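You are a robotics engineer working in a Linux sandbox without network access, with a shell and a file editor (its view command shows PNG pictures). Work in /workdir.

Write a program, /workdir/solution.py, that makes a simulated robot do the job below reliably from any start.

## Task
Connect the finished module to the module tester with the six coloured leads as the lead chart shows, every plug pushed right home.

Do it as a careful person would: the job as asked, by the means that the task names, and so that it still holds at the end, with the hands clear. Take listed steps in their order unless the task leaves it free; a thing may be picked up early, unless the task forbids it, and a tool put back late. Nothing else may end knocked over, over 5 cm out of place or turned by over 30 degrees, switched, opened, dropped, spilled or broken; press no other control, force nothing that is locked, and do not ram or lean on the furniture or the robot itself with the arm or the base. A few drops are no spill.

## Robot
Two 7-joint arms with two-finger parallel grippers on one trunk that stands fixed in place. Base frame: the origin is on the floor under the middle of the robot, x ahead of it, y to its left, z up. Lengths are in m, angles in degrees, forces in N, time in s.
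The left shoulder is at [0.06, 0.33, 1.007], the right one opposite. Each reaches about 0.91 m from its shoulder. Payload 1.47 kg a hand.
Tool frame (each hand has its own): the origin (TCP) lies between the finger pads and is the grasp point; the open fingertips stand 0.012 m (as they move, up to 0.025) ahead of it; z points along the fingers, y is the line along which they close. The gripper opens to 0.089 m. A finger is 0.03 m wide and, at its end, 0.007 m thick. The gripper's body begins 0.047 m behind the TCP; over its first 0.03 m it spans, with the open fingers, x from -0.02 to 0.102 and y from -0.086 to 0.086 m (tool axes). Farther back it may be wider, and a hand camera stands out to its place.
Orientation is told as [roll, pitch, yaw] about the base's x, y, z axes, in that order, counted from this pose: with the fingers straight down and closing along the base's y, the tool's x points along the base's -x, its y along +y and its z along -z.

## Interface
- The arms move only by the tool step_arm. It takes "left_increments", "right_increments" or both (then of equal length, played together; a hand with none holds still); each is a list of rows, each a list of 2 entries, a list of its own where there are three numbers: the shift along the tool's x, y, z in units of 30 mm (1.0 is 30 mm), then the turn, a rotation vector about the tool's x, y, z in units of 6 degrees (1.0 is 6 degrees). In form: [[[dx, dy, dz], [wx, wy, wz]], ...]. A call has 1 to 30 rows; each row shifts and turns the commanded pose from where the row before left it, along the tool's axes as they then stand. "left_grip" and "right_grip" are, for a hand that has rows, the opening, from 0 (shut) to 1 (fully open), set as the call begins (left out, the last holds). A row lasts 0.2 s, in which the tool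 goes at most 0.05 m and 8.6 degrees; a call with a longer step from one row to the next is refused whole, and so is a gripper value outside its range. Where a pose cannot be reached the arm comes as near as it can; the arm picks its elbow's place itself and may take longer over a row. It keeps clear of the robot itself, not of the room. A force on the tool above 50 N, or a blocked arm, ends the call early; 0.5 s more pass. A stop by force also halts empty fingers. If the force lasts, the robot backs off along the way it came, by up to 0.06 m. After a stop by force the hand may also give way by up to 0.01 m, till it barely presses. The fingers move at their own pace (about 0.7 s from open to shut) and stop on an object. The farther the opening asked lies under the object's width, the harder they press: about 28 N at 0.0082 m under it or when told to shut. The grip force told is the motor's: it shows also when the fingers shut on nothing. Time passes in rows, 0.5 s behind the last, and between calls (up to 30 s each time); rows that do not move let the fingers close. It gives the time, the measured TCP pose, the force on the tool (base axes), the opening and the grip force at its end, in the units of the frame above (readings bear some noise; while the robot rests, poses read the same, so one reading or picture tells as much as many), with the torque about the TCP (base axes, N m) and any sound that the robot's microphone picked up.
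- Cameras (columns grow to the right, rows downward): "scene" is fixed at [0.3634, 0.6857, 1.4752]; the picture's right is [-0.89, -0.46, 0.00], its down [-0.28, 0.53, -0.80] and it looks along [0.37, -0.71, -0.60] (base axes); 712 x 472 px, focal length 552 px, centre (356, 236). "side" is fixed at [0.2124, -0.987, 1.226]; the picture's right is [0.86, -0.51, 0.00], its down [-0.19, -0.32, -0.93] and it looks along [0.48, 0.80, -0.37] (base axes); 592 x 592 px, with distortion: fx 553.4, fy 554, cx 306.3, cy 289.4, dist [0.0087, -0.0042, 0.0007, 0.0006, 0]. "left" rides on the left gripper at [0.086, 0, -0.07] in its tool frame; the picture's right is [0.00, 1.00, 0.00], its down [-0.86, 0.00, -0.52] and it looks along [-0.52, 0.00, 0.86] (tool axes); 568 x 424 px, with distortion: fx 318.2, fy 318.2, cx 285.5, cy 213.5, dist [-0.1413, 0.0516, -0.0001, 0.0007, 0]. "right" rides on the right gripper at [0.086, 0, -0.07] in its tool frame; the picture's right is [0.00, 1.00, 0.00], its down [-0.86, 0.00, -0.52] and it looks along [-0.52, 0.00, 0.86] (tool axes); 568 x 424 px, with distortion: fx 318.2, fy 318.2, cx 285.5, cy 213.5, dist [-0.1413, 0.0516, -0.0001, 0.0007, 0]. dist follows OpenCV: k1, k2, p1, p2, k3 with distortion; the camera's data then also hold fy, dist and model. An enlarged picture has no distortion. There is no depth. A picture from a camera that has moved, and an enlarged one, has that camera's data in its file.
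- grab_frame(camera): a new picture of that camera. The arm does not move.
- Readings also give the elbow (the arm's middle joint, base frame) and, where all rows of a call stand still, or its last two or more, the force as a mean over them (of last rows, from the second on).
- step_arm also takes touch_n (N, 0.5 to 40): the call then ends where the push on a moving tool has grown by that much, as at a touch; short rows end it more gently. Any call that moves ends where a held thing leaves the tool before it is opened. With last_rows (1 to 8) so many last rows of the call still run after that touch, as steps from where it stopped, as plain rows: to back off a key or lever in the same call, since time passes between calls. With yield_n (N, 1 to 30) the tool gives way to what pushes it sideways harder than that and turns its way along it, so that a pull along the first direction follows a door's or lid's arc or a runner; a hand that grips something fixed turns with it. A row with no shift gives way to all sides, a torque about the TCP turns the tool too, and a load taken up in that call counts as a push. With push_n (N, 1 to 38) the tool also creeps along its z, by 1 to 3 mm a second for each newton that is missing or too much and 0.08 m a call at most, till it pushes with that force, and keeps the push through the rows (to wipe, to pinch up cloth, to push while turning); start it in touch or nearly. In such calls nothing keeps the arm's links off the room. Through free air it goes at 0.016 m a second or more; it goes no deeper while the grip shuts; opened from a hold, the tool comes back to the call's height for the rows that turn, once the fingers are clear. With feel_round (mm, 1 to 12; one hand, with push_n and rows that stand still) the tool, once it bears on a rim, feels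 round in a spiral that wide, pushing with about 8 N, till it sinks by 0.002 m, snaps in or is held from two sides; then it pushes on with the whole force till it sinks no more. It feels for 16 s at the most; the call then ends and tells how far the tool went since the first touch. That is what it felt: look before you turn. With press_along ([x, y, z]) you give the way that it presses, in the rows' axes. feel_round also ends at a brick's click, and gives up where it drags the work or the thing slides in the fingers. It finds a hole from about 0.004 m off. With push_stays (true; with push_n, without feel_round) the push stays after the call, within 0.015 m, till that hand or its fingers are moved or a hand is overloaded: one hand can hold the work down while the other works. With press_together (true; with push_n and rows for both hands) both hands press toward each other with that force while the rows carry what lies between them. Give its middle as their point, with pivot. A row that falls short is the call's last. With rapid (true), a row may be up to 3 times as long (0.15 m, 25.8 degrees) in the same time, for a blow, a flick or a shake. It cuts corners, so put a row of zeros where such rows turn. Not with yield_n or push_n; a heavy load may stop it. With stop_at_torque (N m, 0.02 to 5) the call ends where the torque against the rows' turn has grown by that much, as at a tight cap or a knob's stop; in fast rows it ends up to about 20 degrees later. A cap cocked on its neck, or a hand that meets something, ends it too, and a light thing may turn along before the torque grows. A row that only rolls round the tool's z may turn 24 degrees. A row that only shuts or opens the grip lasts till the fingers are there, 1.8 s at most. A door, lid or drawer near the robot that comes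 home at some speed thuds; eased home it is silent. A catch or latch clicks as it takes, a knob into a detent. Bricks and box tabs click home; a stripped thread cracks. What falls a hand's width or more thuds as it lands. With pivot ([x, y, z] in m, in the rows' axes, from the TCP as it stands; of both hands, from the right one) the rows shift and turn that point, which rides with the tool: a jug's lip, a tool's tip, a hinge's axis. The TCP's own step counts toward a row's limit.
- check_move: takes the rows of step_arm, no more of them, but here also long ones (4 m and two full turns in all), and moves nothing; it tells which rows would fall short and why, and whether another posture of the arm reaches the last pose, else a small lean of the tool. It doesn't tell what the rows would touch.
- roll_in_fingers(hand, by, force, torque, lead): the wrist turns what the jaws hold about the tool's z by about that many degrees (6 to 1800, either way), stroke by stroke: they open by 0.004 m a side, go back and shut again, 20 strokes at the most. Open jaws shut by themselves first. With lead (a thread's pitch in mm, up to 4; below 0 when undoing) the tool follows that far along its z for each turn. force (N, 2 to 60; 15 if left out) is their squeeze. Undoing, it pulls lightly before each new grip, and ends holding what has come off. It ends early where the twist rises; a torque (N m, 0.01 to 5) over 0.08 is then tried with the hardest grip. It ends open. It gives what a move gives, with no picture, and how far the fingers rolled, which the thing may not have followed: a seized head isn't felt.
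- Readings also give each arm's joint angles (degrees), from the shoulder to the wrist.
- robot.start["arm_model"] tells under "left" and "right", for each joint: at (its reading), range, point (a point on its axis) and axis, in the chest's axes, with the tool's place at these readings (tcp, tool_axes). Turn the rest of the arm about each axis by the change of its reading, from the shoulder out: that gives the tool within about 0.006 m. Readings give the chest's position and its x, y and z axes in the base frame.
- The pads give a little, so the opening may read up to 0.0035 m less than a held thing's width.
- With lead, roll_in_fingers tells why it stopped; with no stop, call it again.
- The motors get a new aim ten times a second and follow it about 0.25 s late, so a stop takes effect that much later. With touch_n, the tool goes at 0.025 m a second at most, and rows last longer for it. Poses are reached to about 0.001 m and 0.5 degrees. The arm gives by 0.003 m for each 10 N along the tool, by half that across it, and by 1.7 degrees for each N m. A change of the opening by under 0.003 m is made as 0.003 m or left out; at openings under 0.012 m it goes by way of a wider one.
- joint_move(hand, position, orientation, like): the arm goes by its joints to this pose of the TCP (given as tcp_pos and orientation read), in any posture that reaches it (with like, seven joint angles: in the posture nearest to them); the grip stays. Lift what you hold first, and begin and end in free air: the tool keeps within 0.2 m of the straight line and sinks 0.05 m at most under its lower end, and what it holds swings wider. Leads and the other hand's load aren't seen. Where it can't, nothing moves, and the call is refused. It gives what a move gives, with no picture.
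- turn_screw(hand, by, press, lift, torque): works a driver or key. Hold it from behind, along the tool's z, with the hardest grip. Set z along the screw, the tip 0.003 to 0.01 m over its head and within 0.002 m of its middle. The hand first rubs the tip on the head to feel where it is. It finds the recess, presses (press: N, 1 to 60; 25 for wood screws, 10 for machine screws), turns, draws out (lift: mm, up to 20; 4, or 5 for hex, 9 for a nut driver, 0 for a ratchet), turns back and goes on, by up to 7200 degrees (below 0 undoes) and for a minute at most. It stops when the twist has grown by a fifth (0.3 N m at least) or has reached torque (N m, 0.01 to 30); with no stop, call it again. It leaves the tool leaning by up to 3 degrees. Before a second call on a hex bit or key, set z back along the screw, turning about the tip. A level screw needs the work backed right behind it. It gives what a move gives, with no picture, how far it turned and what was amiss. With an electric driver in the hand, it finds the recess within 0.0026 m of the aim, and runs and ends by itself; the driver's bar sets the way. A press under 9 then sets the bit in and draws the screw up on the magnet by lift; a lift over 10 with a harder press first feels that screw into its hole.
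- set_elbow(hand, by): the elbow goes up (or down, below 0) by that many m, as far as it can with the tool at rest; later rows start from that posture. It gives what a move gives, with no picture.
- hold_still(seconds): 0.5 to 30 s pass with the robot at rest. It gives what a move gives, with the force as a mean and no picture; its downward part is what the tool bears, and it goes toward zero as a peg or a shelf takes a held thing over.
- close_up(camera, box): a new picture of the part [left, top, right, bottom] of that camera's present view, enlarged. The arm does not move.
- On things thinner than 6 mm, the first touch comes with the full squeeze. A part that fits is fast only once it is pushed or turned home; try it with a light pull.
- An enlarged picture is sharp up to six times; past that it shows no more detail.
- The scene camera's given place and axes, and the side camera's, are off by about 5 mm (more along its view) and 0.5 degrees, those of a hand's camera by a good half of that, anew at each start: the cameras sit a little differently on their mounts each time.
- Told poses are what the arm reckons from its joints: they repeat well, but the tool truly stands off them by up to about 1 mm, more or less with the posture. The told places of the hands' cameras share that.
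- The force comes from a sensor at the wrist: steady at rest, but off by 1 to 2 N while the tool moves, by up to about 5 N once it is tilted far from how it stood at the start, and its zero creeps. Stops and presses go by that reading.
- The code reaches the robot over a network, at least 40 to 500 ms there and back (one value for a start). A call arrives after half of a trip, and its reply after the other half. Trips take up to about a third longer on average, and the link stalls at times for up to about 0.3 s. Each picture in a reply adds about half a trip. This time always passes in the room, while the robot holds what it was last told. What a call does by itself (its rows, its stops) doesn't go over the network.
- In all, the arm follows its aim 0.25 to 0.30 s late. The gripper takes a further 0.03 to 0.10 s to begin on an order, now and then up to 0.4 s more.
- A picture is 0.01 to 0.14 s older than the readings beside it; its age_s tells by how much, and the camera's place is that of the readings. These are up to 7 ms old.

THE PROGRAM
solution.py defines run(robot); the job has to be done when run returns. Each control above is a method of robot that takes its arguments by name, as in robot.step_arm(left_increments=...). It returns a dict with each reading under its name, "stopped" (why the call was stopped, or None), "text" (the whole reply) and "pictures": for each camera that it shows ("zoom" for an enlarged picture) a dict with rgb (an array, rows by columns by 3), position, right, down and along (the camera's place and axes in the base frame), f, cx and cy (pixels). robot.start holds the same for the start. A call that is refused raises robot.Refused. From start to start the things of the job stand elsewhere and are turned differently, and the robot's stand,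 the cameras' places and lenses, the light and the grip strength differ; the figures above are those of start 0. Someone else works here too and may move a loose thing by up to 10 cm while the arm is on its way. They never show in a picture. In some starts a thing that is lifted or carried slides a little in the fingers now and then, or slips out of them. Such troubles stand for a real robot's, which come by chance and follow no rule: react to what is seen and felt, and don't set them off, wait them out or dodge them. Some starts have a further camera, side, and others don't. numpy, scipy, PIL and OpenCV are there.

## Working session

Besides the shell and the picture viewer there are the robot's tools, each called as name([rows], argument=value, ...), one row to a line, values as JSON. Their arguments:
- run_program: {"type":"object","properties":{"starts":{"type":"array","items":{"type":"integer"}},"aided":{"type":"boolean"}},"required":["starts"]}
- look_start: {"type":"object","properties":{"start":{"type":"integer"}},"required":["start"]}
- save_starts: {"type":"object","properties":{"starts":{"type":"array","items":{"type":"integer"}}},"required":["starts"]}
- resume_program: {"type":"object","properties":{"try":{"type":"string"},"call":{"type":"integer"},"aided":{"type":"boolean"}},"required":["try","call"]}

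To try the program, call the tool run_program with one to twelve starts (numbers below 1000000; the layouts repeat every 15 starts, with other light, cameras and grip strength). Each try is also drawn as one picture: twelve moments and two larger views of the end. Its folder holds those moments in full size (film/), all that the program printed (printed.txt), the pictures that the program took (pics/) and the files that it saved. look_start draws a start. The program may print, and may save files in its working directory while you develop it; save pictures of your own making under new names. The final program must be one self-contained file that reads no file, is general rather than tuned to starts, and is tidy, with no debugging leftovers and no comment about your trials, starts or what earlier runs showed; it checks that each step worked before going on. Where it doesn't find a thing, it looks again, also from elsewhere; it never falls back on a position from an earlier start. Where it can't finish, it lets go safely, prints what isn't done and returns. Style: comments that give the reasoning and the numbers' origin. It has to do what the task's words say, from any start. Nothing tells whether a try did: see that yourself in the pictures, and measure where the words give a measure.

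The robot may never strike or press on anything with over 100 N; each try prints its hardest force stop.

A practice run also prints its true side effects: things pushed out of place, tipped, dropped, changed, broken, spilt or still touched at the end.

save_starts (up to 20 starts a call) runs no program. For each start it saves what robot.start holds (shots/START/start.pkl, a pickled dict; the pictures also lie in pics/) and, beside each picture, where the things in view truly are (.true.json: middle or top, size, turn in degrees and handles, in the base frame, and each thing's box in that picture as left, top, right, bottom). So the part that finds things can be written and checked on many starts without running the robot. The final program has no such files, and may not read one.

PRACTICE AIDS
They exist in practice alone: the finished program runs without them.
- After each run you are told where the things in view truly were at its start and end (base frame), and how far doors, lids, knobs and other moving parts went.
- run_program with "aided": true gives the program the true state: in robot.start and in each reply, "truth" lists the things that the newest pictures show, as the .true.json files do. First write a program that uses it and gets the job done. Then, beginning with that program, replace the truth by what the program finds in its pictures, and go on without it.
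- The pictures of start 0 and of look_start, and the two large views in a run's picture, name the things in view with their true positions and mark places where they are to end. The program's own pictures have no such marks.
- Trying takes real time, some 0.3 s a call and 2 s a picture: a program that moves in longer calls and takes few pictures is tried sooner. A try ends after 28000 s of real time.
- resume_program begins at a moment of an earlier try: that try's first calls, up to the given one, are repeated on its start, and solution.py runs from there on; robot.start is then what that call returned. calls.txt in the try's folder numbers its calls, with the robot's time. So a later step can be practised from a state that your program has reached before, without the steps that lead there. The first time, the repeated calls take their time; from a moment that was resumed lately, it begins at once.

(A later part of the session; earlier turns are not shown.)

View /workdir/v/scene_a.png

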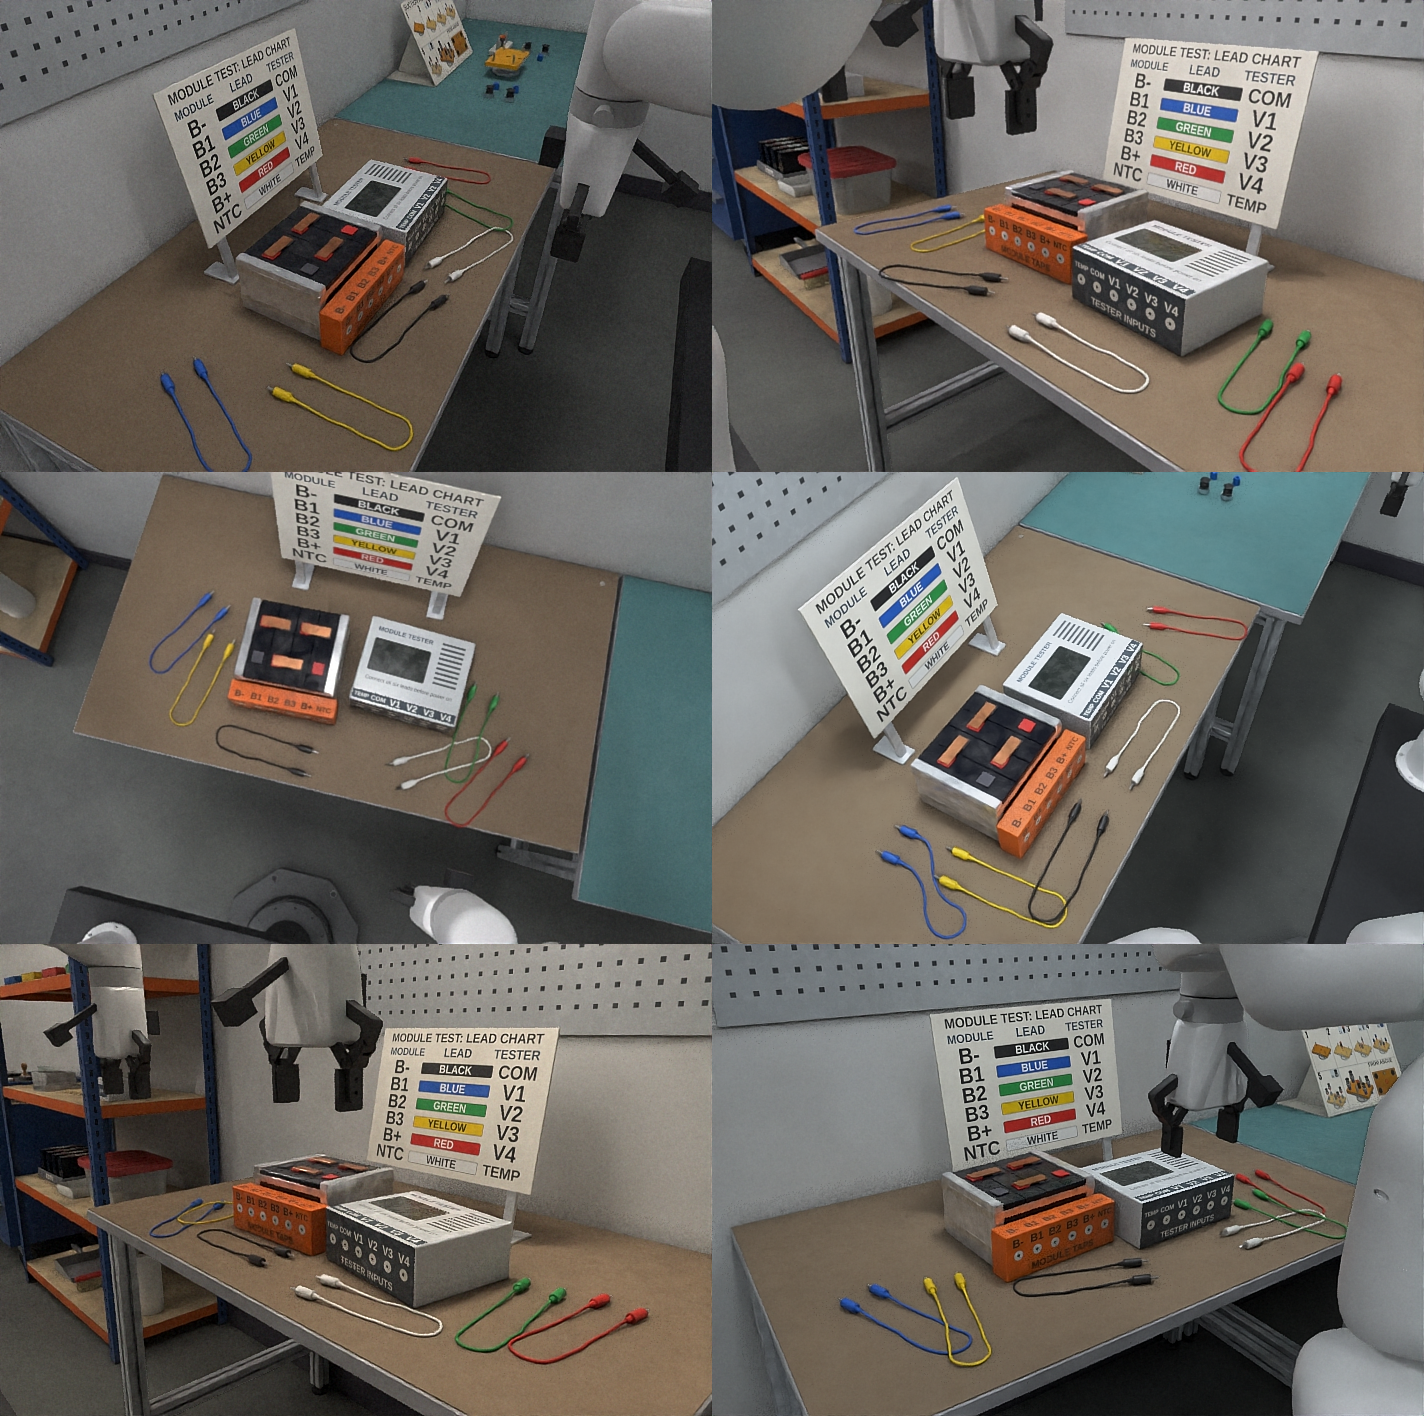

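View /workdir/v/scene_b.png

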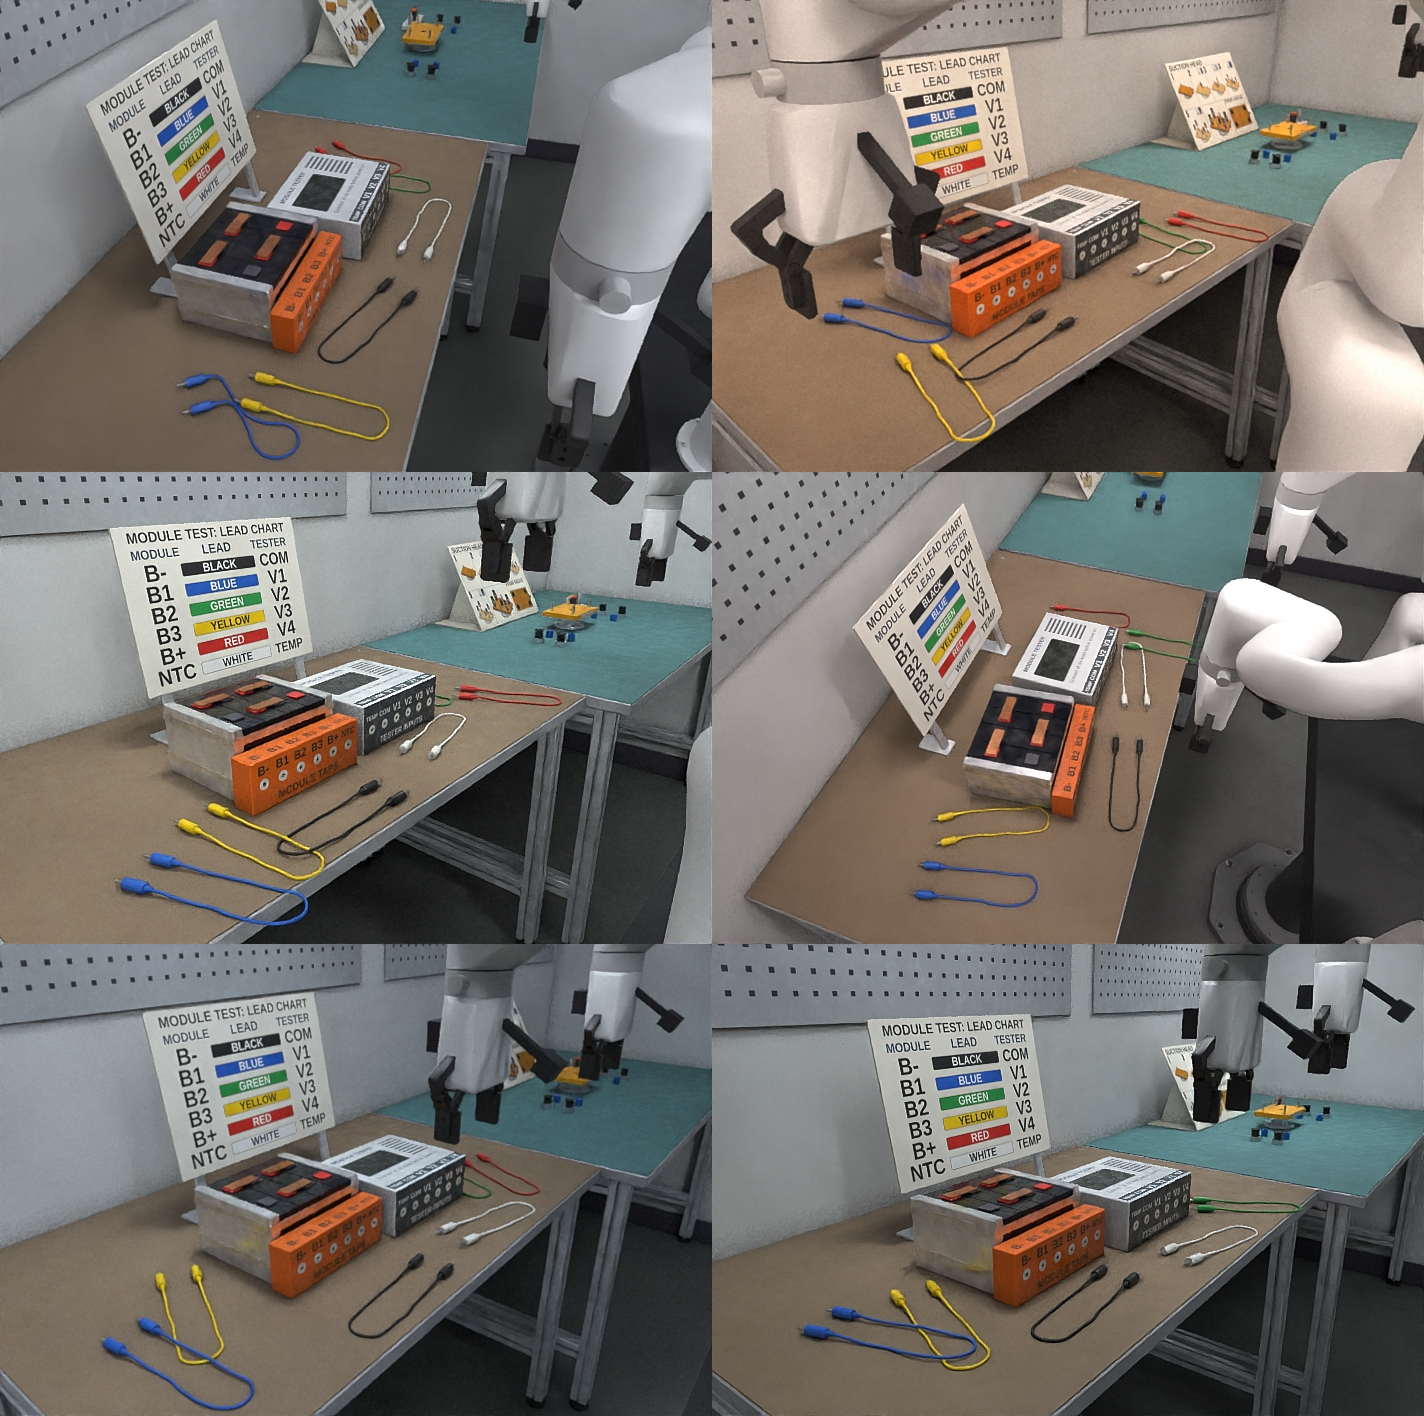

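View /workdir/v/scene_c.png

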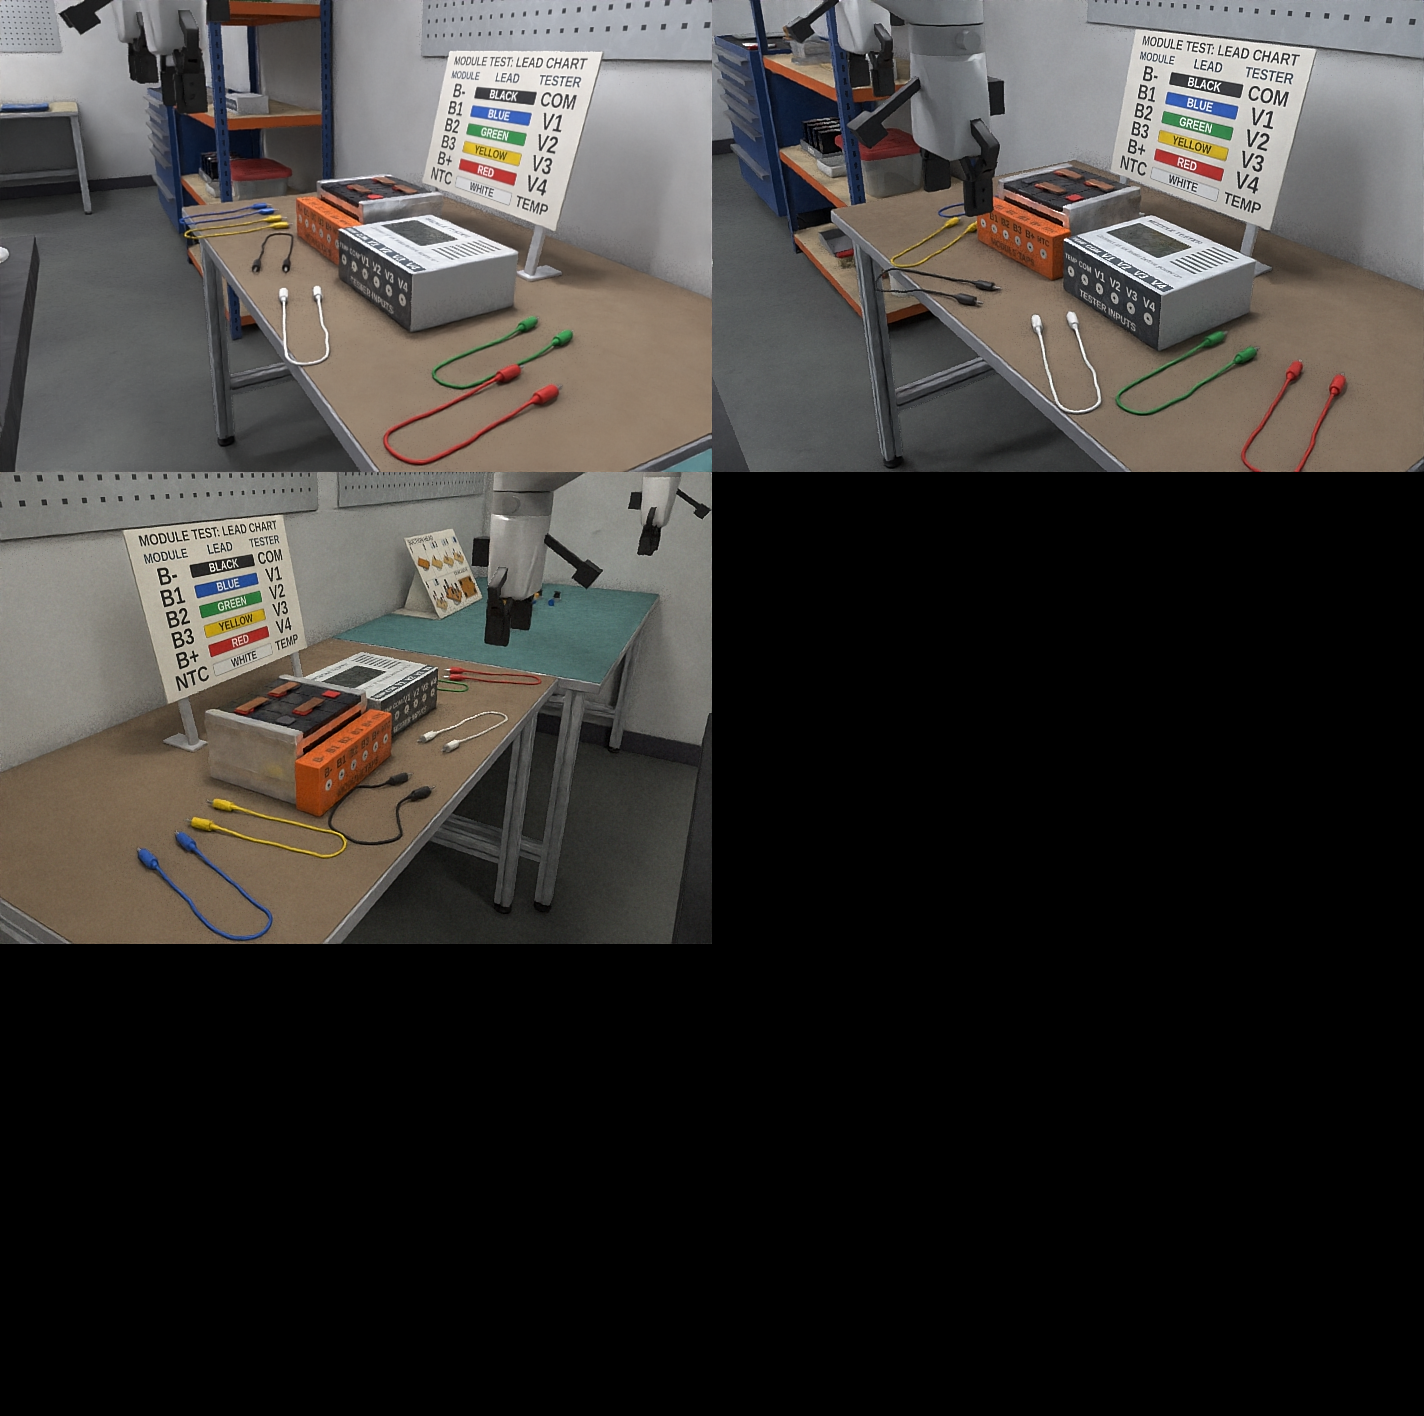

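```bash
cd /workdir; python3 -c "
import pickle, json, glob
for s in range(15):
    st=pickle.load(open(f'shots/{s}/start.pkl','rb'))
    seen={}
    for f in glob.glob(f'shots/{s}/pics/*.true.json'):
        for t in json.load(open(f))['things']:
            seen[(t['name'],tuple(t['centre']))]=t
    print('==',s,st['left_tcp_pos'],st['right_tcp_pos'],st['left_orientation'],st['chest position'],list(st['pictures']), st['pictures']['left']['f'], st['pictures']['left']['rgb'].shape)
    print('  ', '; '.join(f\"{k[0].split()[0]} {k[1][0]:.3f},{k[1][1]:.3f},{k[1][2]:.3f} y{t.get('yaw'):.0f}\" for k,t in sorted(seen.items()) if 'plug' in k[0]))
    print('  ', [k for k in seen if 'test plug' not in k[0] and 'test lead' not in k[0]])
"
python3 -c "
from PIL import Image
W=Image.new('RGB',(568*3,424*4))
for i,s in enumerate([1,2,3,5,9,11]):
  for j,c in enumerate(['left','right']):
    im=Image.open(f'shots/{s}/pics/000_{c}.png'); k=2*i+j
    W.paste(im,((k%3)*568,(k//3)*424))
W.save('v/h.png')
"
```

```text
== 0 [0.3845, 0.0751, 1.084] [0.4051, -0.3476, 1.0762] [0.0, 0.0, 0.0] [0.0001, -0.0001, 1.007] ['scene', 'right', 'left', 'side'] 318.2 (424, 568, 3)
   black 0.586,-0.082,0.747 y160; black 0.639,-0.101,0.747 y160; blue 0.887,0.259,0.747 y-119; blue 0.913,0.308,0.747 y-119; green 0.730,-0.472,0.747 y-104; green 0.740,-0.418,0.747 y-102; red 0.840,-0.521,0.747 y-80; red 0.849,-0.577,0.747 y-80; yellow 0.733,0.185,0.747 y-91; yellow 0.734,0.241,0.747 y-91
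   []
== 1 [0.3745, 0.1149, 1.1012] [0.3964, -0.2389, 1.1134] [-0.1, -0.1, 0.0] [0.0001, 0.0001, 1.0071] ['scene', 'right', 'left', 'side'] 318.2 (424, 568, 3)
   black 0.579,0.066,0.747 y-151; black 0.628,0.092,0.747 y-151; blue 0.755,0.415,0.747 y-103; blue 0.768,0.469,0.747 y-103; green 0.827,-0.331,0.747 y-77; green 0.840,-0.385,0.747 y-78; red 0.752,-0.420,0.747 y-81; red 0.763,-0.468,0.747 y-77; yellow 0.805,0.357,0.747 y-85; yellow 0.810,0.301,0.747 y-85
   []
== 2 [0.3945, 0.5507, 1.0549] [0.3715, -0.2753, 1.101] [0.0, 0.0, 0.0] [-0.0001, -0.0001, 1.007] ['scene', 'right', 'left', 'side'] 318.2 (424, 568, 3)
   black 0.530,0.027,0.747 y176; black 0.586,0.023,0.747 y176; blue 0.862,0.306,0.747 y-119; blue 0.889,0.356,0.747 y-119; green 0.796,-0.380,0.747 y-103; green 0.809,-0.325,0.747 y-102; red 0.669,-0.465,0.747 y-120; red 0.697,-0.417,0.747 y-120; yellow 0.778,0.264,0.747 y-102; yellow 0.790,0.319,0.747 y-102
   []
== 3 [0.3869, 0.5622, 1.1261] [0.3148, -0.6392, 1.0908] [-0.1, 0.1, 0.0] [-0.0002, 0.0001, 1.007] ['scene', 'right', 'left', 'side'] 318.2 (424, 568, 3)
   black 0.563,0.087,0.747 y-171; black 0.620,0.089,0.747 y-175; blue 0.865,0.330,0.747 y-86; blue 0.869,0.274,0.747 y-86; green 0.783,-0.378,0.747 y-108; red 0.693,-0.436,0.747 y-73; red 0.709,-0.490,0.747 y-73; white 0.550,-0.030,0.747 y-2; yellow 0.747,0.319,0.747 y-86; yellow 0.760,0.264,0.747 y-86
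   []
== 4 [0.4357, 0.154, 1.0374] [0.4313, -0.3104, 1.0632] [0.0, 0.0, -0.2] [0.0, -0.0, 1.0069] ['scene', 'right', 'left', 'side'] 318.2 (424, 568, 3)
   black 0.583,0.028,0.747 y-179; black 0.639,0.029,0.747 y-179; blue 0.689,0.416,0.747 y-58; blue 0.718,0.369,0.747 y-58; green 0.819,-0.338,0.747 y-84; green 0.824,-0.393,0.747 y-84; red 0.842,-0.501,0.747 y-99; red 0.851,-0.446,0.747 y-99; yellow 0.803,0.359,0.747 y-89; yellow 0.804,0.304,0.747 y-89
   []
== 5 [0.4459, 0.1238, 1.0457] [0.3303, -0.6254, 1.1273] [0.0, 0.0, -0.1] [-0.0, 0.0, 1.007] ['scene', 'right', 'left', 'side'] 318.2 (424, 568, 3)
   black 0.593,0.078,0.747 y158; black 0.644,0.055,0.747 y159; blue 0.786,0.507,0.747 y-69; blue 0.800,0.456,0.747 y-71; green 0.710,-0.283,0.748 y-85; green 0.722,-0.356,0.748 y-98; red 0.797,-0.447,0.747 y-98; red 0.805,-0.391,0.747 y-98; yellow 0.758,0.333,0.747 y-102; yellow 0.771,0.381,0.747 y-97
   []
== 6 [0.352, 0.6041, 1.1022] [0.4392, -0.6805, 0.9975] [0.0, 0.0, -0.1] [0.0001, -0.0, 1.007] ['scene', 'right', 'left', 'side'] 318.2 (424, 568, 3)
   black 0.567,0.135,0.747 y158; black 0.619,0.114,0.747 y158; blue 0.824,0.476,0.747 y-52; blue 0.859,0.432,0.747 y-52; green 0.818,-0.284,0.747 y-90; green 0.818,-0.228,0.747 y-90; red 0.881,-0.387,0.747 y-124; red 0.912,-0.340,0.747 y-124; yellow 0.752,0.447,0.747 y-92; yellow 0.753,0.394,0.747 y-89
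   []
== 7 [0.392, 0.5536, 1.0663] [0.3063, -0.646, 1.1131] [0.0, 0.0, 0.0] [0.0, 0.0, 1.007] ['scene', 'right', 'left', 'side'] 318.2 (424, 568, 3)
   black 0.579,0.087,0.747 y-179; black 0.634,0.101,0.747 y-176; blue 0.890,0.342,0.747 y-63; blue 0.915,0.291,0.747 y-63; green 0.777,-0.378,0.747 y-92; red 0.701,-0.425,0.747 y-80; red 0.711,-0.481,0.747 y-80; white 0.554,-0.165,0.747 y0; yellow 0.672,0.287,0.748 y-101; yellow 0.689,0.338,0.747 y-106
   []
== 8 [0.3486, 0.1778, 1.1196] [0.4424, -0.6768, 0.9981] [0.0, 0.0, -0.1] [0.0001, 0.0, 1.0071] ['scene', 'right', 'left', 'side'] 318.2 (424, 568, 3)
   black 0.530,0.145,0.747 y179; black 0.585,0.145,0.747 y179; blue 0.642,0.528,0.747 y-68; blue 0.663,0.476,0.747 y-68; green 0.912,-0.217,0.747 y-81; red 0.699,-0.327,0.747 y-62; red 0.725,-0.377,0.747 y-62; white 0.580,-0.028,0.747 y15; yellow 0.706,0.407,0.747 y-84; yellow 0.712,0.351,0.747 y-83
   []
== 9 [0.4513, 0.1039, 1.0232] [0.3938, -0.2438, 1.107] [0.0, -0.1, 0.0] [-0.0001, 0.0002, 1.0071] ['scene', 'right', 'left', 'side'] 318.2 (424, 568, 3)
   black 0.557,-0.007,0.747 y-169; black 0.612,0.004,0.747 y-169; blue 0.869,0.456,0.747 y-77; blue 0.881,0.402,0.747 y-77; green 0.660,-0.319,0.747 y-86; green 0.663,-0.376,0.747 y-87; red 0.886,-0.353,0.747 y-78; red 0.897,-0.408,0.747 y-78; yellow 0.874,0.346,0.747 y-56; yellow 0.906,0.301,0.747 y-56
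   []
== 10 [0.4567, 0.0719, 1.0479] [0.4302, -0.316, 1.054] [0.0, 0.1, -0.1] [0.0, -0.0, 1.0068] ['scene', 'right', 'left', 'side'] 318.2 (424, 568, 3)
   black 0.538,-0.045,0.747 y-176; black 0.594,-0.041,0.747 y-176; blue 0.786,0.404,0.747 y-83; blue 0.789,0.349,0.748 y-86; green 0.829,-0.440,0.747 y-105; green 0.844,-0.385,0.747 y-105; red 0.741,-0.542,0.747 y-113; red 0.764,-0.490,0.747 y-113; yellow 0.851,0.220,0.747 y-117; yellow 0.876,0.271,0.747 y-116
   []
== 11 [0.4528, 0.095, 1.0433] [0.4109, -0.2128, 1.0748] [0.0, 0.1, 0.0] [-0.0001, 0.0, 1.0069] ['scene', 'right', 'left', 'side'] 318.2 (424, 568, 3)
   black 0.595,0.059,0.747 y-174; black 0.651,0.064,0.747 y-174; blue 0.847,0.448,0.747 y-69; blue 0.861,0.398,0.747 y-70; green 0.648,-0.318,0.747 y-53; green 0.682,-0.363,0.747 y-53; red 0.856,-0.435,0.747 y-116; red 0.881,-0.385,0.747 y-116; yellow 0.820,0.269,0.747 y-110; yellow 0.838,0.322,0.747 y-109
   []
== 12 [0.3853, 0.0688, 1.0967] [0.3916, -0.247, 1.0813] [0.0, 0.0, -0.1] [0.0002, 0.0001, 1.0071] ['scene', 'right', 'left', 'side'] 318.2 (424, 568, 3)
   black 0.547,0.050,0.747 y157; black 0.599,0.028,0.747 y157; blue 0.683,0.462,0.747 y-89; blue 0.684,0.406,0.747 y-89; green 0.844,-0.354,0.747 y-75; green 0.859,-0.408,0.747 y-75; red 0.728,-0.447,0.747 y-81; red 0.736,-0.502,0.747 y-81; yellow 0.675,0.277,0.747 y-93; yellow 0.678,0.332,0.747 y-93
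   []
== 13 [0.4625, 0.019, 1.0877] [0.418, -0.3323, 1.0227] [0.0, 0.0, -0.1] [-0.0003, -0.0, 1.0071] ['scene', 'right', 'left', 'side'] 318.2 (424, 568, 3)
   black 0.539,-0.105,0.747 y-152; black 0.589,-0.079,0.747 y-152; blue 0.896,0.259,0.747 y-92; blue 0.897,0.315,0.747 y-91; green 0.776,-0.424,0.747 y-87; green 0.779,-0.480,0.747 y-87; red 0.801,-0.543,0.747 y-71; red 0.820,-0.596,0.747 y-71; yellow 0.679,0.220,0.747 y-62; yellow 0.705,0.171,0.747 y-62
   []
== 14 [0.4383, 0.1489, 1.0262] [0.3552, -0.5997, 1.0636] [0.0, 0.0, 0.0] [0.0, 0.0, 1.0071] ['scene', 'right', 'left', 'side'] 318.2 (424, 568, 3)
   black 0.542,0.177,0.747 y157; black 0.594,0.155,0.747 y157; blue 0.767,0.471,0.747 y-105; blue 0.781,0.525,0.747 y-105; green 0.865,-0.256,0.747 y-77; green 0.877,-0.311,0.747 y-78; red 0.714,-0.372,0.747 y-67; red 0.736,-0.424,0.747 y-67; yellow 0.779,0.429,0.747 y-79; yellow 0.789,0.374,0.747 y-79
   []
```

View /workdir/v/h.png

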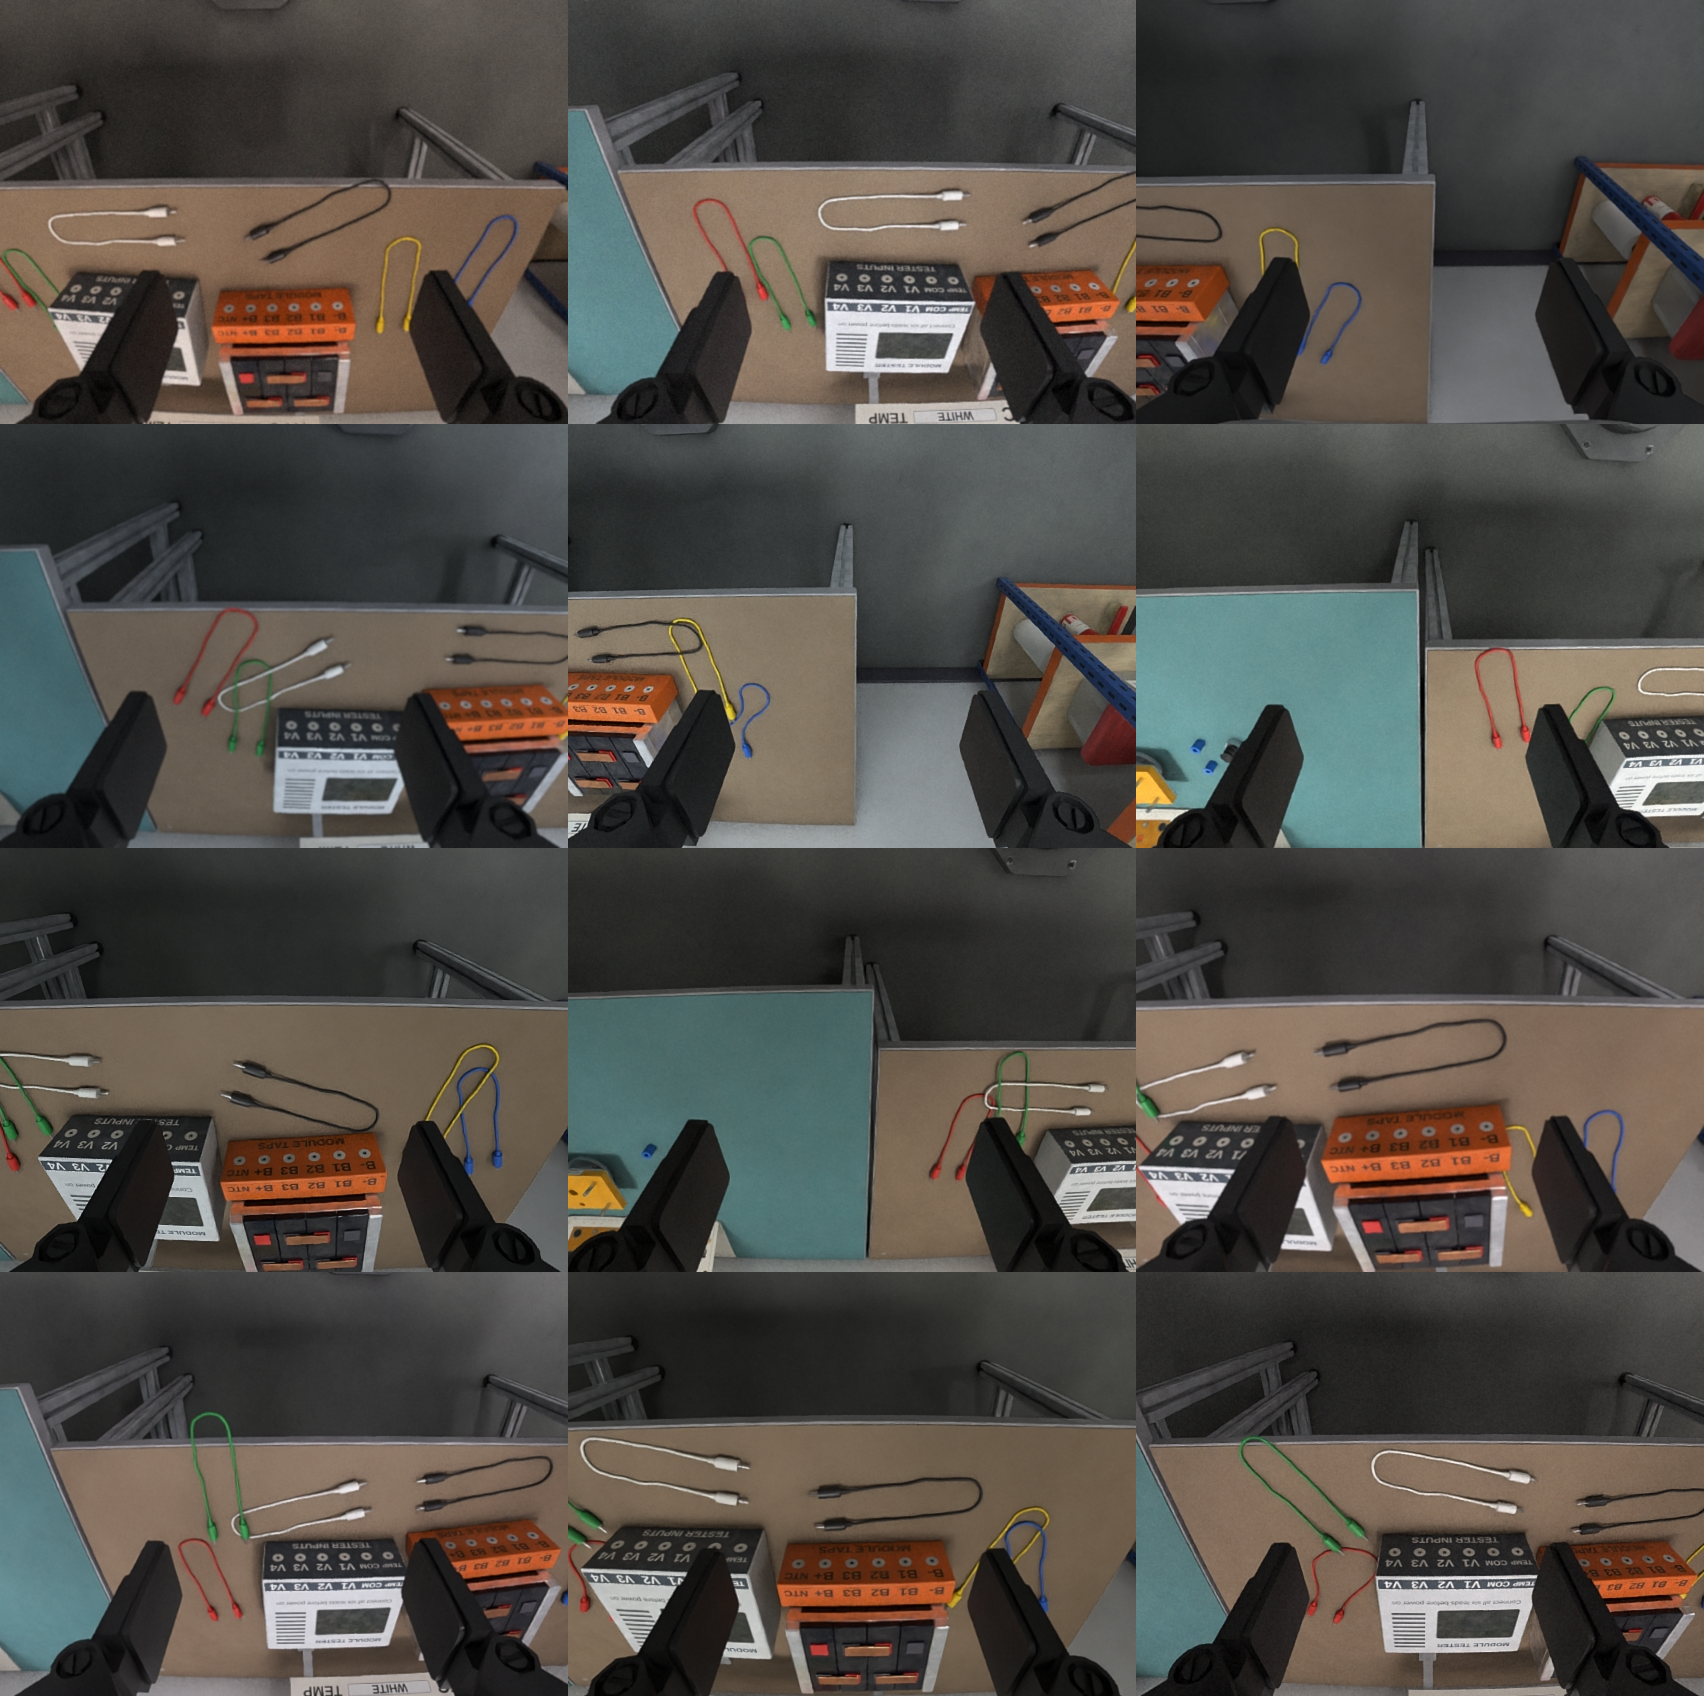

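```bash
cd /workdir; cat > lib0.py <<'EOF'
import numpy as np, cv2, pickle, time
from scipy.spatial.transform import Rotation as Rot
R0 = np.diag([-1., 1., -1.])
def rpy2R(o): return Rot.from_euler('xyz', o, degrees=True).as_matrix() @ R0
class B:
    def __init__(s, robot):
        s.r = robot; s.st = dict(robot.start); s.n = 0
    def upd(s, rep):
        s.st.update(rep); return rep
    def pose(s, h): return np.array(s.st[h+'_tcp_pos']), rpy2R(s.st[h+'_orientation'])
    def rows(s, p0, Ra, p1, Rb, step=0.04, turn=8):
        rv = Rot.from_matrix(Ra.T @ Rb).as_rotvec()
        n = int(max(1, np.ceil(np.linalg.norm(p1-p0)/step), np.ceil(np.degrees(np.linalg.norm(rv))/turn)))
        out = []
        for i in range(n):
            Ri = Ra @ Rot.from_rotvec(rv*i/n).as_matrix()
            out.append([(Ri.T @ (p1-p0)/n/0.03).tolist(), (np.degrees(rv)/n/6).tolist()])
        return out
    def move(s, h, p, R=None, grip=None, step=0.04, **kw):
        p0, Ra = s.pose(h)
        if R is None: R = Ra
        p = np.array(p, float)
        rows = s.rows(p0, Ra, p, R, step)
        for i in range(0, len(rows), 30):
            a = {h+'_increments': rows[i:i+30]}
            if grip is not None: a[h+'_grip'] = grip
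            t = time.time()
            rep = s.upd(s.r.step_arm(**a, **kw))
        q, Rq = s.pose(h)
        print('move', h, np.round(p,4), 'err', np.round((q-p)*1000,1), round(np.degrees(Rot.from_matrix(R.T@Rq).magnitude()),2), 'F', rep[h+'_ft_force'], 'w', rep[h+'_width'], rep[h+'_grasp_force'], rep['stopped'], list(rep.get('pictures',{})), 'clk', rep['clock'])
        return rep
    def save(s, name, pic):
        pickle.dump((pic, {k:v for k,v in s.st.items() if k not in ('pictures','arm_model')}), open(name+'.pkl','wb'))
    def grab(s, cam, name, box=None):
        rep = s.r.grab_frame(camera=cam) if box is None else s.r.close_up(camera=cam, box=box)
        s.upd(rep)
        pic = list(rep['pictures'].values())[0]
        print(name, {k:(v if k!='rgb' else v.shape) for k,v in pic.items()})
        s.save(name, pic); return pic
EOF
cat lib0.py > solution.py; cat >> solution.py <<'EOF'
def run(robot):
    b = B(robot)
    rep = b.move('left', [0.56, 0.06, 0.90], rpy2R([0,-30,0]))
    print(rep['text']); print(rep.keys())
    b.move('left', [0.60, 0.03, 0.84], rpy2R([0,-40,0]))
    b.grab('left','mod1')
    b.grab('left','mod2',[142,106,426,318])
    b.move('right', [0.60, -0.27, 0.84], rpy2R([0,-40,0]))
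    b.grab('right','tes1')
    b.grab('right','tes2',[142,106,426,318])
    b.move('left', [0.6, 0.2, 0.95], rpy2R([0,0,0]))
    b.move('left', [0.733, 0.241, 0.80], rpy2R([0,0,0]))
    b.grab('left','plug1')
    b.grab('left','plug2',[213,160,355,266])
    b.move('left', [0.76, 0.27, 0.81], rpy2R([0,20,0]))
    b.grab('left','plug3',[142,106,426,318])
EOF
```

```text
(no output)
```

run_program(starts=[0], aided=true)

```text
start 0: the program ran to its end; ended at 14 s after 13 calls; force stops 0; side effects: none; picture: runs/002_start0/film.png
truly, at the start (base frame, m): black test lead middle [0.645, 0.029, 0.743]; black test plug middle [0.639, -0.101, 0.747], turned 160.0 degrees; black test plug middle [0.586, -0.082, 0.747], turned 160.0 degrees; blue test lead middle [0.79, 0.343, 0.743]; blue test plug middle [0.913, 0.308, 0.747], turned -119.0 degrees; blue test plug middle [0.887, 0.259, 0.747], turned -119.0 degrees; green test lead middle [0.614, -0.412, 0.745]; green test plug middle [0.74, -0.418, 0.747], turned -102.0 degrees; green test plug middle [0.73, -0.472, 0.747], turned -104.0 degrees; yellow test lead middle [0.608, 0.215, 0.743]; yellow test plug middle [0.734, 0.241, 0.747], turned -91.0 degrees; yellow test plug middle [0.733, 0.185, 0.747], turned -91.0 degrees; red test lead middle [0.721, -0.57, 0.743]; red test plug middle [0.84, -0.521, 0.747], turned -80.0 degrees; red test plug middle [0.849, -0.577, 0.747], turned -80.0 degrees; white test lead middle [0.566, -0.29, 0.744]
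truly, at the end (base frame, m): black test lead middle [0.645, 0.029, 0.743]; black test plug middle [0.639, -0.101, 0.747], turned 160.0 degrees; black test plug middle [0.586, -0.082, 0.747], turned 160.0 degrees; blue test lead middle [0.79, 0.343, 0.743]; blue test plug middle [0.913, 0.308, 0.747], turned -119.0 degrees; blue test plug middle [0.887, 0.259, 0.747], turned -119.0 degrees; green test lead middle [0.614, -0.412, 0.745]; green test plug middle [0.74, -0.418, 0.747], turned -102.0 degrees; green test plug middle [0.73, -0.472, 0.747], turned -104.0 degrees; yellow test lead middle [0.608, 0.215, 0.743]; yellow test plug middle [0.734, 0.241, 0.747], turned -91.0 degrees; yellow test plug middle [0.733, 0.185, 0.747], turned -91.0 degrees; red test lead middle [0.721, -0.57, 0.743]; red test plug middle [0.84, -0.521, 0.747], turned -80.0 degrees; red test plug middle [0.849, -0.577, 0.747], turned -80.0 degrees; white test lead middle [0.566, -0.29, 0.744]
236, 0.0014, 0.9462]), 'along': array([ 0.9461,  0.0057, -0.3236]), 'f': 318.2, 'cx': 285.5, 'cy': 213.5, 'fy': 318.2, 'dist': array([-1.413e-01,  5.160e-02, -1.000e-04,  7.000e-04,  0.000e+00]), 'model': 'radial', 'age_s': 0.034, 'rgb': (424, 568, 3)}
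mod2 {'position': array([0.489 , 0.0304, 0.8379]), 'right': array([-5.8e-03,  1.0e+00,  6.0e-04]), 'down': array([0.3236, 0.0013, 0.9461]), 'along': array([ 0.9461,  0.0057, -0.3236]), 'f': 604.9, 'cx': 287.4, 'cy': 213.5, 'age_s': 0.024, 'rgb': (421, 568, 3)}
move right [ 0.6  -0.27  0.84] err [ 0.4 -0.8  0.8] 0.08 F [-0.5, -0.6, -0.1] w 0.0889 0.1 None [] clk 6.6
tes1 {'position': array([ 0.4888, -0.2703,  0.8382]), 'right': array([-0.0034,  1.    ,  0.0014]), 'down': array([ 3.222e-01, -2.000e-04,  9.467e-01]), 'along': array([ 0.9466,  0.0037, -0.3222]), 'f': 318.2, 'cx': 285.5, 'cy': 213.5, 'fy': 318.2, 'dist': array([-1.413e-01,  5.160e-02, -1.000e-04,  7.000e-04,  0.000e+00]), 'model': 'radial', 'age_s': 0.026, 'rgb': (424, 568, 3)}
tes2 {'position': array([ 0.489 , -0.271 ,  0.8381]), 'right': array([-2.4e-03,  1.0e+00,  7.0e-04]), 'down': array([3.231e-01, 1.000e-04, 9.464e-01]), 'along': array([ 0.9464,  0.0025, -0.3231]), 'f': 604.9, 'cx': 287.4, 'cy': 213.5, 'age_s': 0.05, 'rgb': (421, 568, 3)}
move left [0.6  0.2  0.95] err [-1.  -0.5  0.1] 0.54 F [-0.2, -0.2, 0.3] w 0.0889 0.1 None [] clk 9.0
move left [0.733 0.241 0.8  ] err [-0.2  2.4 -1.3] 0.51 F [-0.1, -0.4, -0.2] w 0.0889 0.0 None [] clk 11.0
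plug1 {'position': array([0.6469, 0.243 , 0.869 ]), 'right': array([-0.0026,  1.    ,  0.0047]), 'down': array([ 8.586e-01, -2.000e-04,  5.125e-01]), 'along': array([ 0.5125,  0.0053, -0.8586]), 'f': 318.2, 'cx': 285.5, 'cy': 213.5, 'fy': 318.2, 'dist': array([-1.413e-01,  5.160e-02, -1.000e-04,  7.000e-04,  0.000e+00]), 'model': 'radial', 'age_s': 0.028, 'rgb': (424, 568, 3)}
plug2 {'position': array([0.6469, 0.243 , 0.8695]), 'right': array([-0.0025,  1.    ,  0.0047]), 'down': array([ 8.581e-01, -3.000e-04,  5.134e-01]), 'along': array([ 0.5134,  0.0053, -0.8581]), 'f': 1249.9, 'cx': 290.1, 'cy': 212.4, 'age_s': 0.019, 'rgb': (421, 568, 3)}
move left [0.76 0.27 0.81] err [-16.8 -17.5  -6.4] 11.9 F [-0.1, -0.3, 0.2] w 0.0889 0.0 None [] clk 13.2
plug3 {'position': array([0.6672, 0.2523, 0.8847]), 'right': array([-0.0018,  1.    ,  0.0014]), 'down': array([0.9199, 0.0012, 0.3923]), 'along': array([ 0.3923,  0.0019, -0.9199]), 'f': 604.9, 'cx': 287.4, 'cy': 213.5, 'age_s': 0.03, 'rgb': (421, 568, 3)}
```

```bash
cd /workdir; ls -R runs/002_start0 | head -60; head -c 2500 runs/002_start0/printed.txt; cat runs/002_start0/calls.txt | cut -c1-200
cat > mont.py <<'EOF'
import sys
from PIL import Image
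def mont(files,out,cols=3,scale=1.0):
    ims=[Image.open(f).convert('RGB') for f in files]
    if scale!=1: ims=[i.resize((int(i.width*scale),int(i.height*scale)),Image.LANCZOS) for i in ims]
    w=max(i.width for i in ims);h=max(i.height for i in ims)
    W=Image.new('RGB',(w*min(cols,len(ims)),h*((len(ims)+cols-1)//cols)))
    for k,i in enumerate(ims): W.paste(i,((k%cols)*w,(k//cols)*h))
    W.save(out)
if __name__=='__main__':
    mont(sys.argv[4:],sys.argv[1],int(sys.argv[2]),float(sys.argv[3]))
EOF
python3 mont.py v/m.png 3 1 $(ls runs/002_start0/pics/*.png | grep -v 000_)
```

```text
runs/002_start0:
calls.txt
film
film.png
mod1.pkl
mod2.pkl
pics
plug1.pkl
plug2.pkl
plug3.pkl
printed.txt
solution.py
tes1.pkl
tes2.pkl

runs/002_start0/film:
00_0s.png
01_0s.png
02_7s.png
03_7s.png
04_7s.png
05_7s.png
06_13s.png
07_13s.png
08_13s.png
09_13s.png
10_14s.png
11_14s.png

runs/002_start0/pics:
000_left.json
000_left.png
000_right.json
000_right.png
000_scene.json
000_scene.png
000_side.json
000_side.png
003_left.json
003_left.png
004_zoom.json
004_zoom.png
007_right.json
007_right.png
008_zoom.json
008_zoom.png
011_left.json
011_left.png
012_zoom.json
012_zoom.png
015_zoom.json
015_zoom.png
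move left [0.56 0.06 0.9 ] err [ 0.2 -0.3  0.7] 0.3 F [1.0, -0.3, 0.7] w 0.0889 0.0 None [] clk 2.1
clock: 2.1
left_tcp_pos: [0.5602, 0.0597, 0.9007]
left_orientation: [0.0, -30.0, -0.3]
left_ft_force: [1.0, -0.3, 0.7]
left_ft_torque: [0.05, 0.17, 0.02]
left_width: 0.0889
left_grasp_force: 0.0
left_joint angles: [41.2, 10.7, -11.3, 124.9, -35.3, 22.0, -119.3]
left_elbow: [0.1459, 0.2693, 1.2849]
right_tcp_pos: [0.405, -0.3477, 1.0763]
right_orientation: [0.0, 0.0, 0.0]
right_ft_force: [-0.3, 0.4, 0.2]
right_ft_torque: [-0.06, -0.04, 0.0]
right_width: 0.0889
right_grasp_force: 0.1
right_joint angles: [-65.6, -40.8, 43.2, 122.1, 26.5, 90.0, 149.8]
right_elbow: [0.0259, -0.1672, 1.2539]
left joints allow a turn about the tool's z of: [60.0, -360.0]
chest position: [0.0001, -0.0001, 1.007]
chest axes: [[1.0, 0.0, 0.0], [0.0, 1.0, 0.0], [0.0, 0.0, 1.0]]
dict_keys(['stopped', 'text', 'clock', 'left_tcp_pos', 'left_orientation', 'left_ft_force', 'left_ft_torque', 'left_width', 'left_grasp_force', 'left_joint angles', 'left_elbow', 'right_tcp_pos', 'right_orientation', 'right_ft_force', 'right_ft_torque', 'right_width', 'right_grasp_force', 'right_joint angles', 'right_elbow', "left joints allow a turn about the tool's z of", 'chest position', 'chest axes', 'truth', 'pictures'])
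move left [0.6  0.03 0.84] err [0.4 1.  0. ] 0.29 F [1.3, -0.5, 0.1] w 0.0889 0.0 None [] clk 3.9
mod1 {'position': array([0.489 , 0.0304, 0.8379]), 'right': array([-5.9e-03,  1.0e+00,  6.0e-04]), 'down': array([0.3236, 0.0014, 0.9462]), 'along': array([ 0.9461,  0.0057, -0.3236]), 'f': 318.2, 'cx': 285.5, 'cy': 213.5, 'fy': 318.2, 'dist': array([-1.413e-01,  5.160e-02, -1.000e-04,  7.000e-04,  0.000e+00]), 'model': 'radial', 'age_s': 0.034, 'rgb': (424, 568, 3)}
mod2 {'position': array([0.489 , 0.0304, 0.8379]), 'right': array([-5.8e-03,  1.0e+00,  6.0e-04]), 'down': array([0.3236, 0.0013, 0.9461]), 'along': array([ 0.9461,  0.0057, -0.3236]), 'f': 604.9, 'cx': 287.4, 'cy': 213.5, 'age_s': 0.024, 'rgb': (421, 568, 3)}
move right [ 0.6  -0.27  0.84] err [ 0.4 -0.8  0.8] 0.08 F [-0.5, -0.6, -0.1] w 0.0889 0.1 None [] clk 6.6
tes1 {'position': array([ 0.4888, -0.2703,  0.8382]), 'right': array([-0.0034,  1.    ,  0.0014]), 'down': array([ 3.222e-01, -2.000e-04,  9.467e-01]), 'along': array([ 0.9466,  0.0037, -0.3222]), 'f': 318.2, 'cx': 285.5, 'cy': 213.5, 'fy': 318.2, 'dist': array([-1.413e-01,  5.160e-02, -1.000e-04,  7.000e-04,  0.000e+00]), 'model': 'radial', 'age_s': 0.026, 'rgb': (424,1 2.1 s step_arm
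2 3.9 s step_arm
3 4.0 s grab_frame
4 4.2 s close_up
5 6.6 s step_arm
6 6.8 s grab_frame
7 7.0 s close_up
8 9.0 s step_arm
9 11.0 s step_arm
10 11.1 s grab_frame
11 11.3 s close_up
12 13.2 s step_arm
13 13.4 s close_up
```

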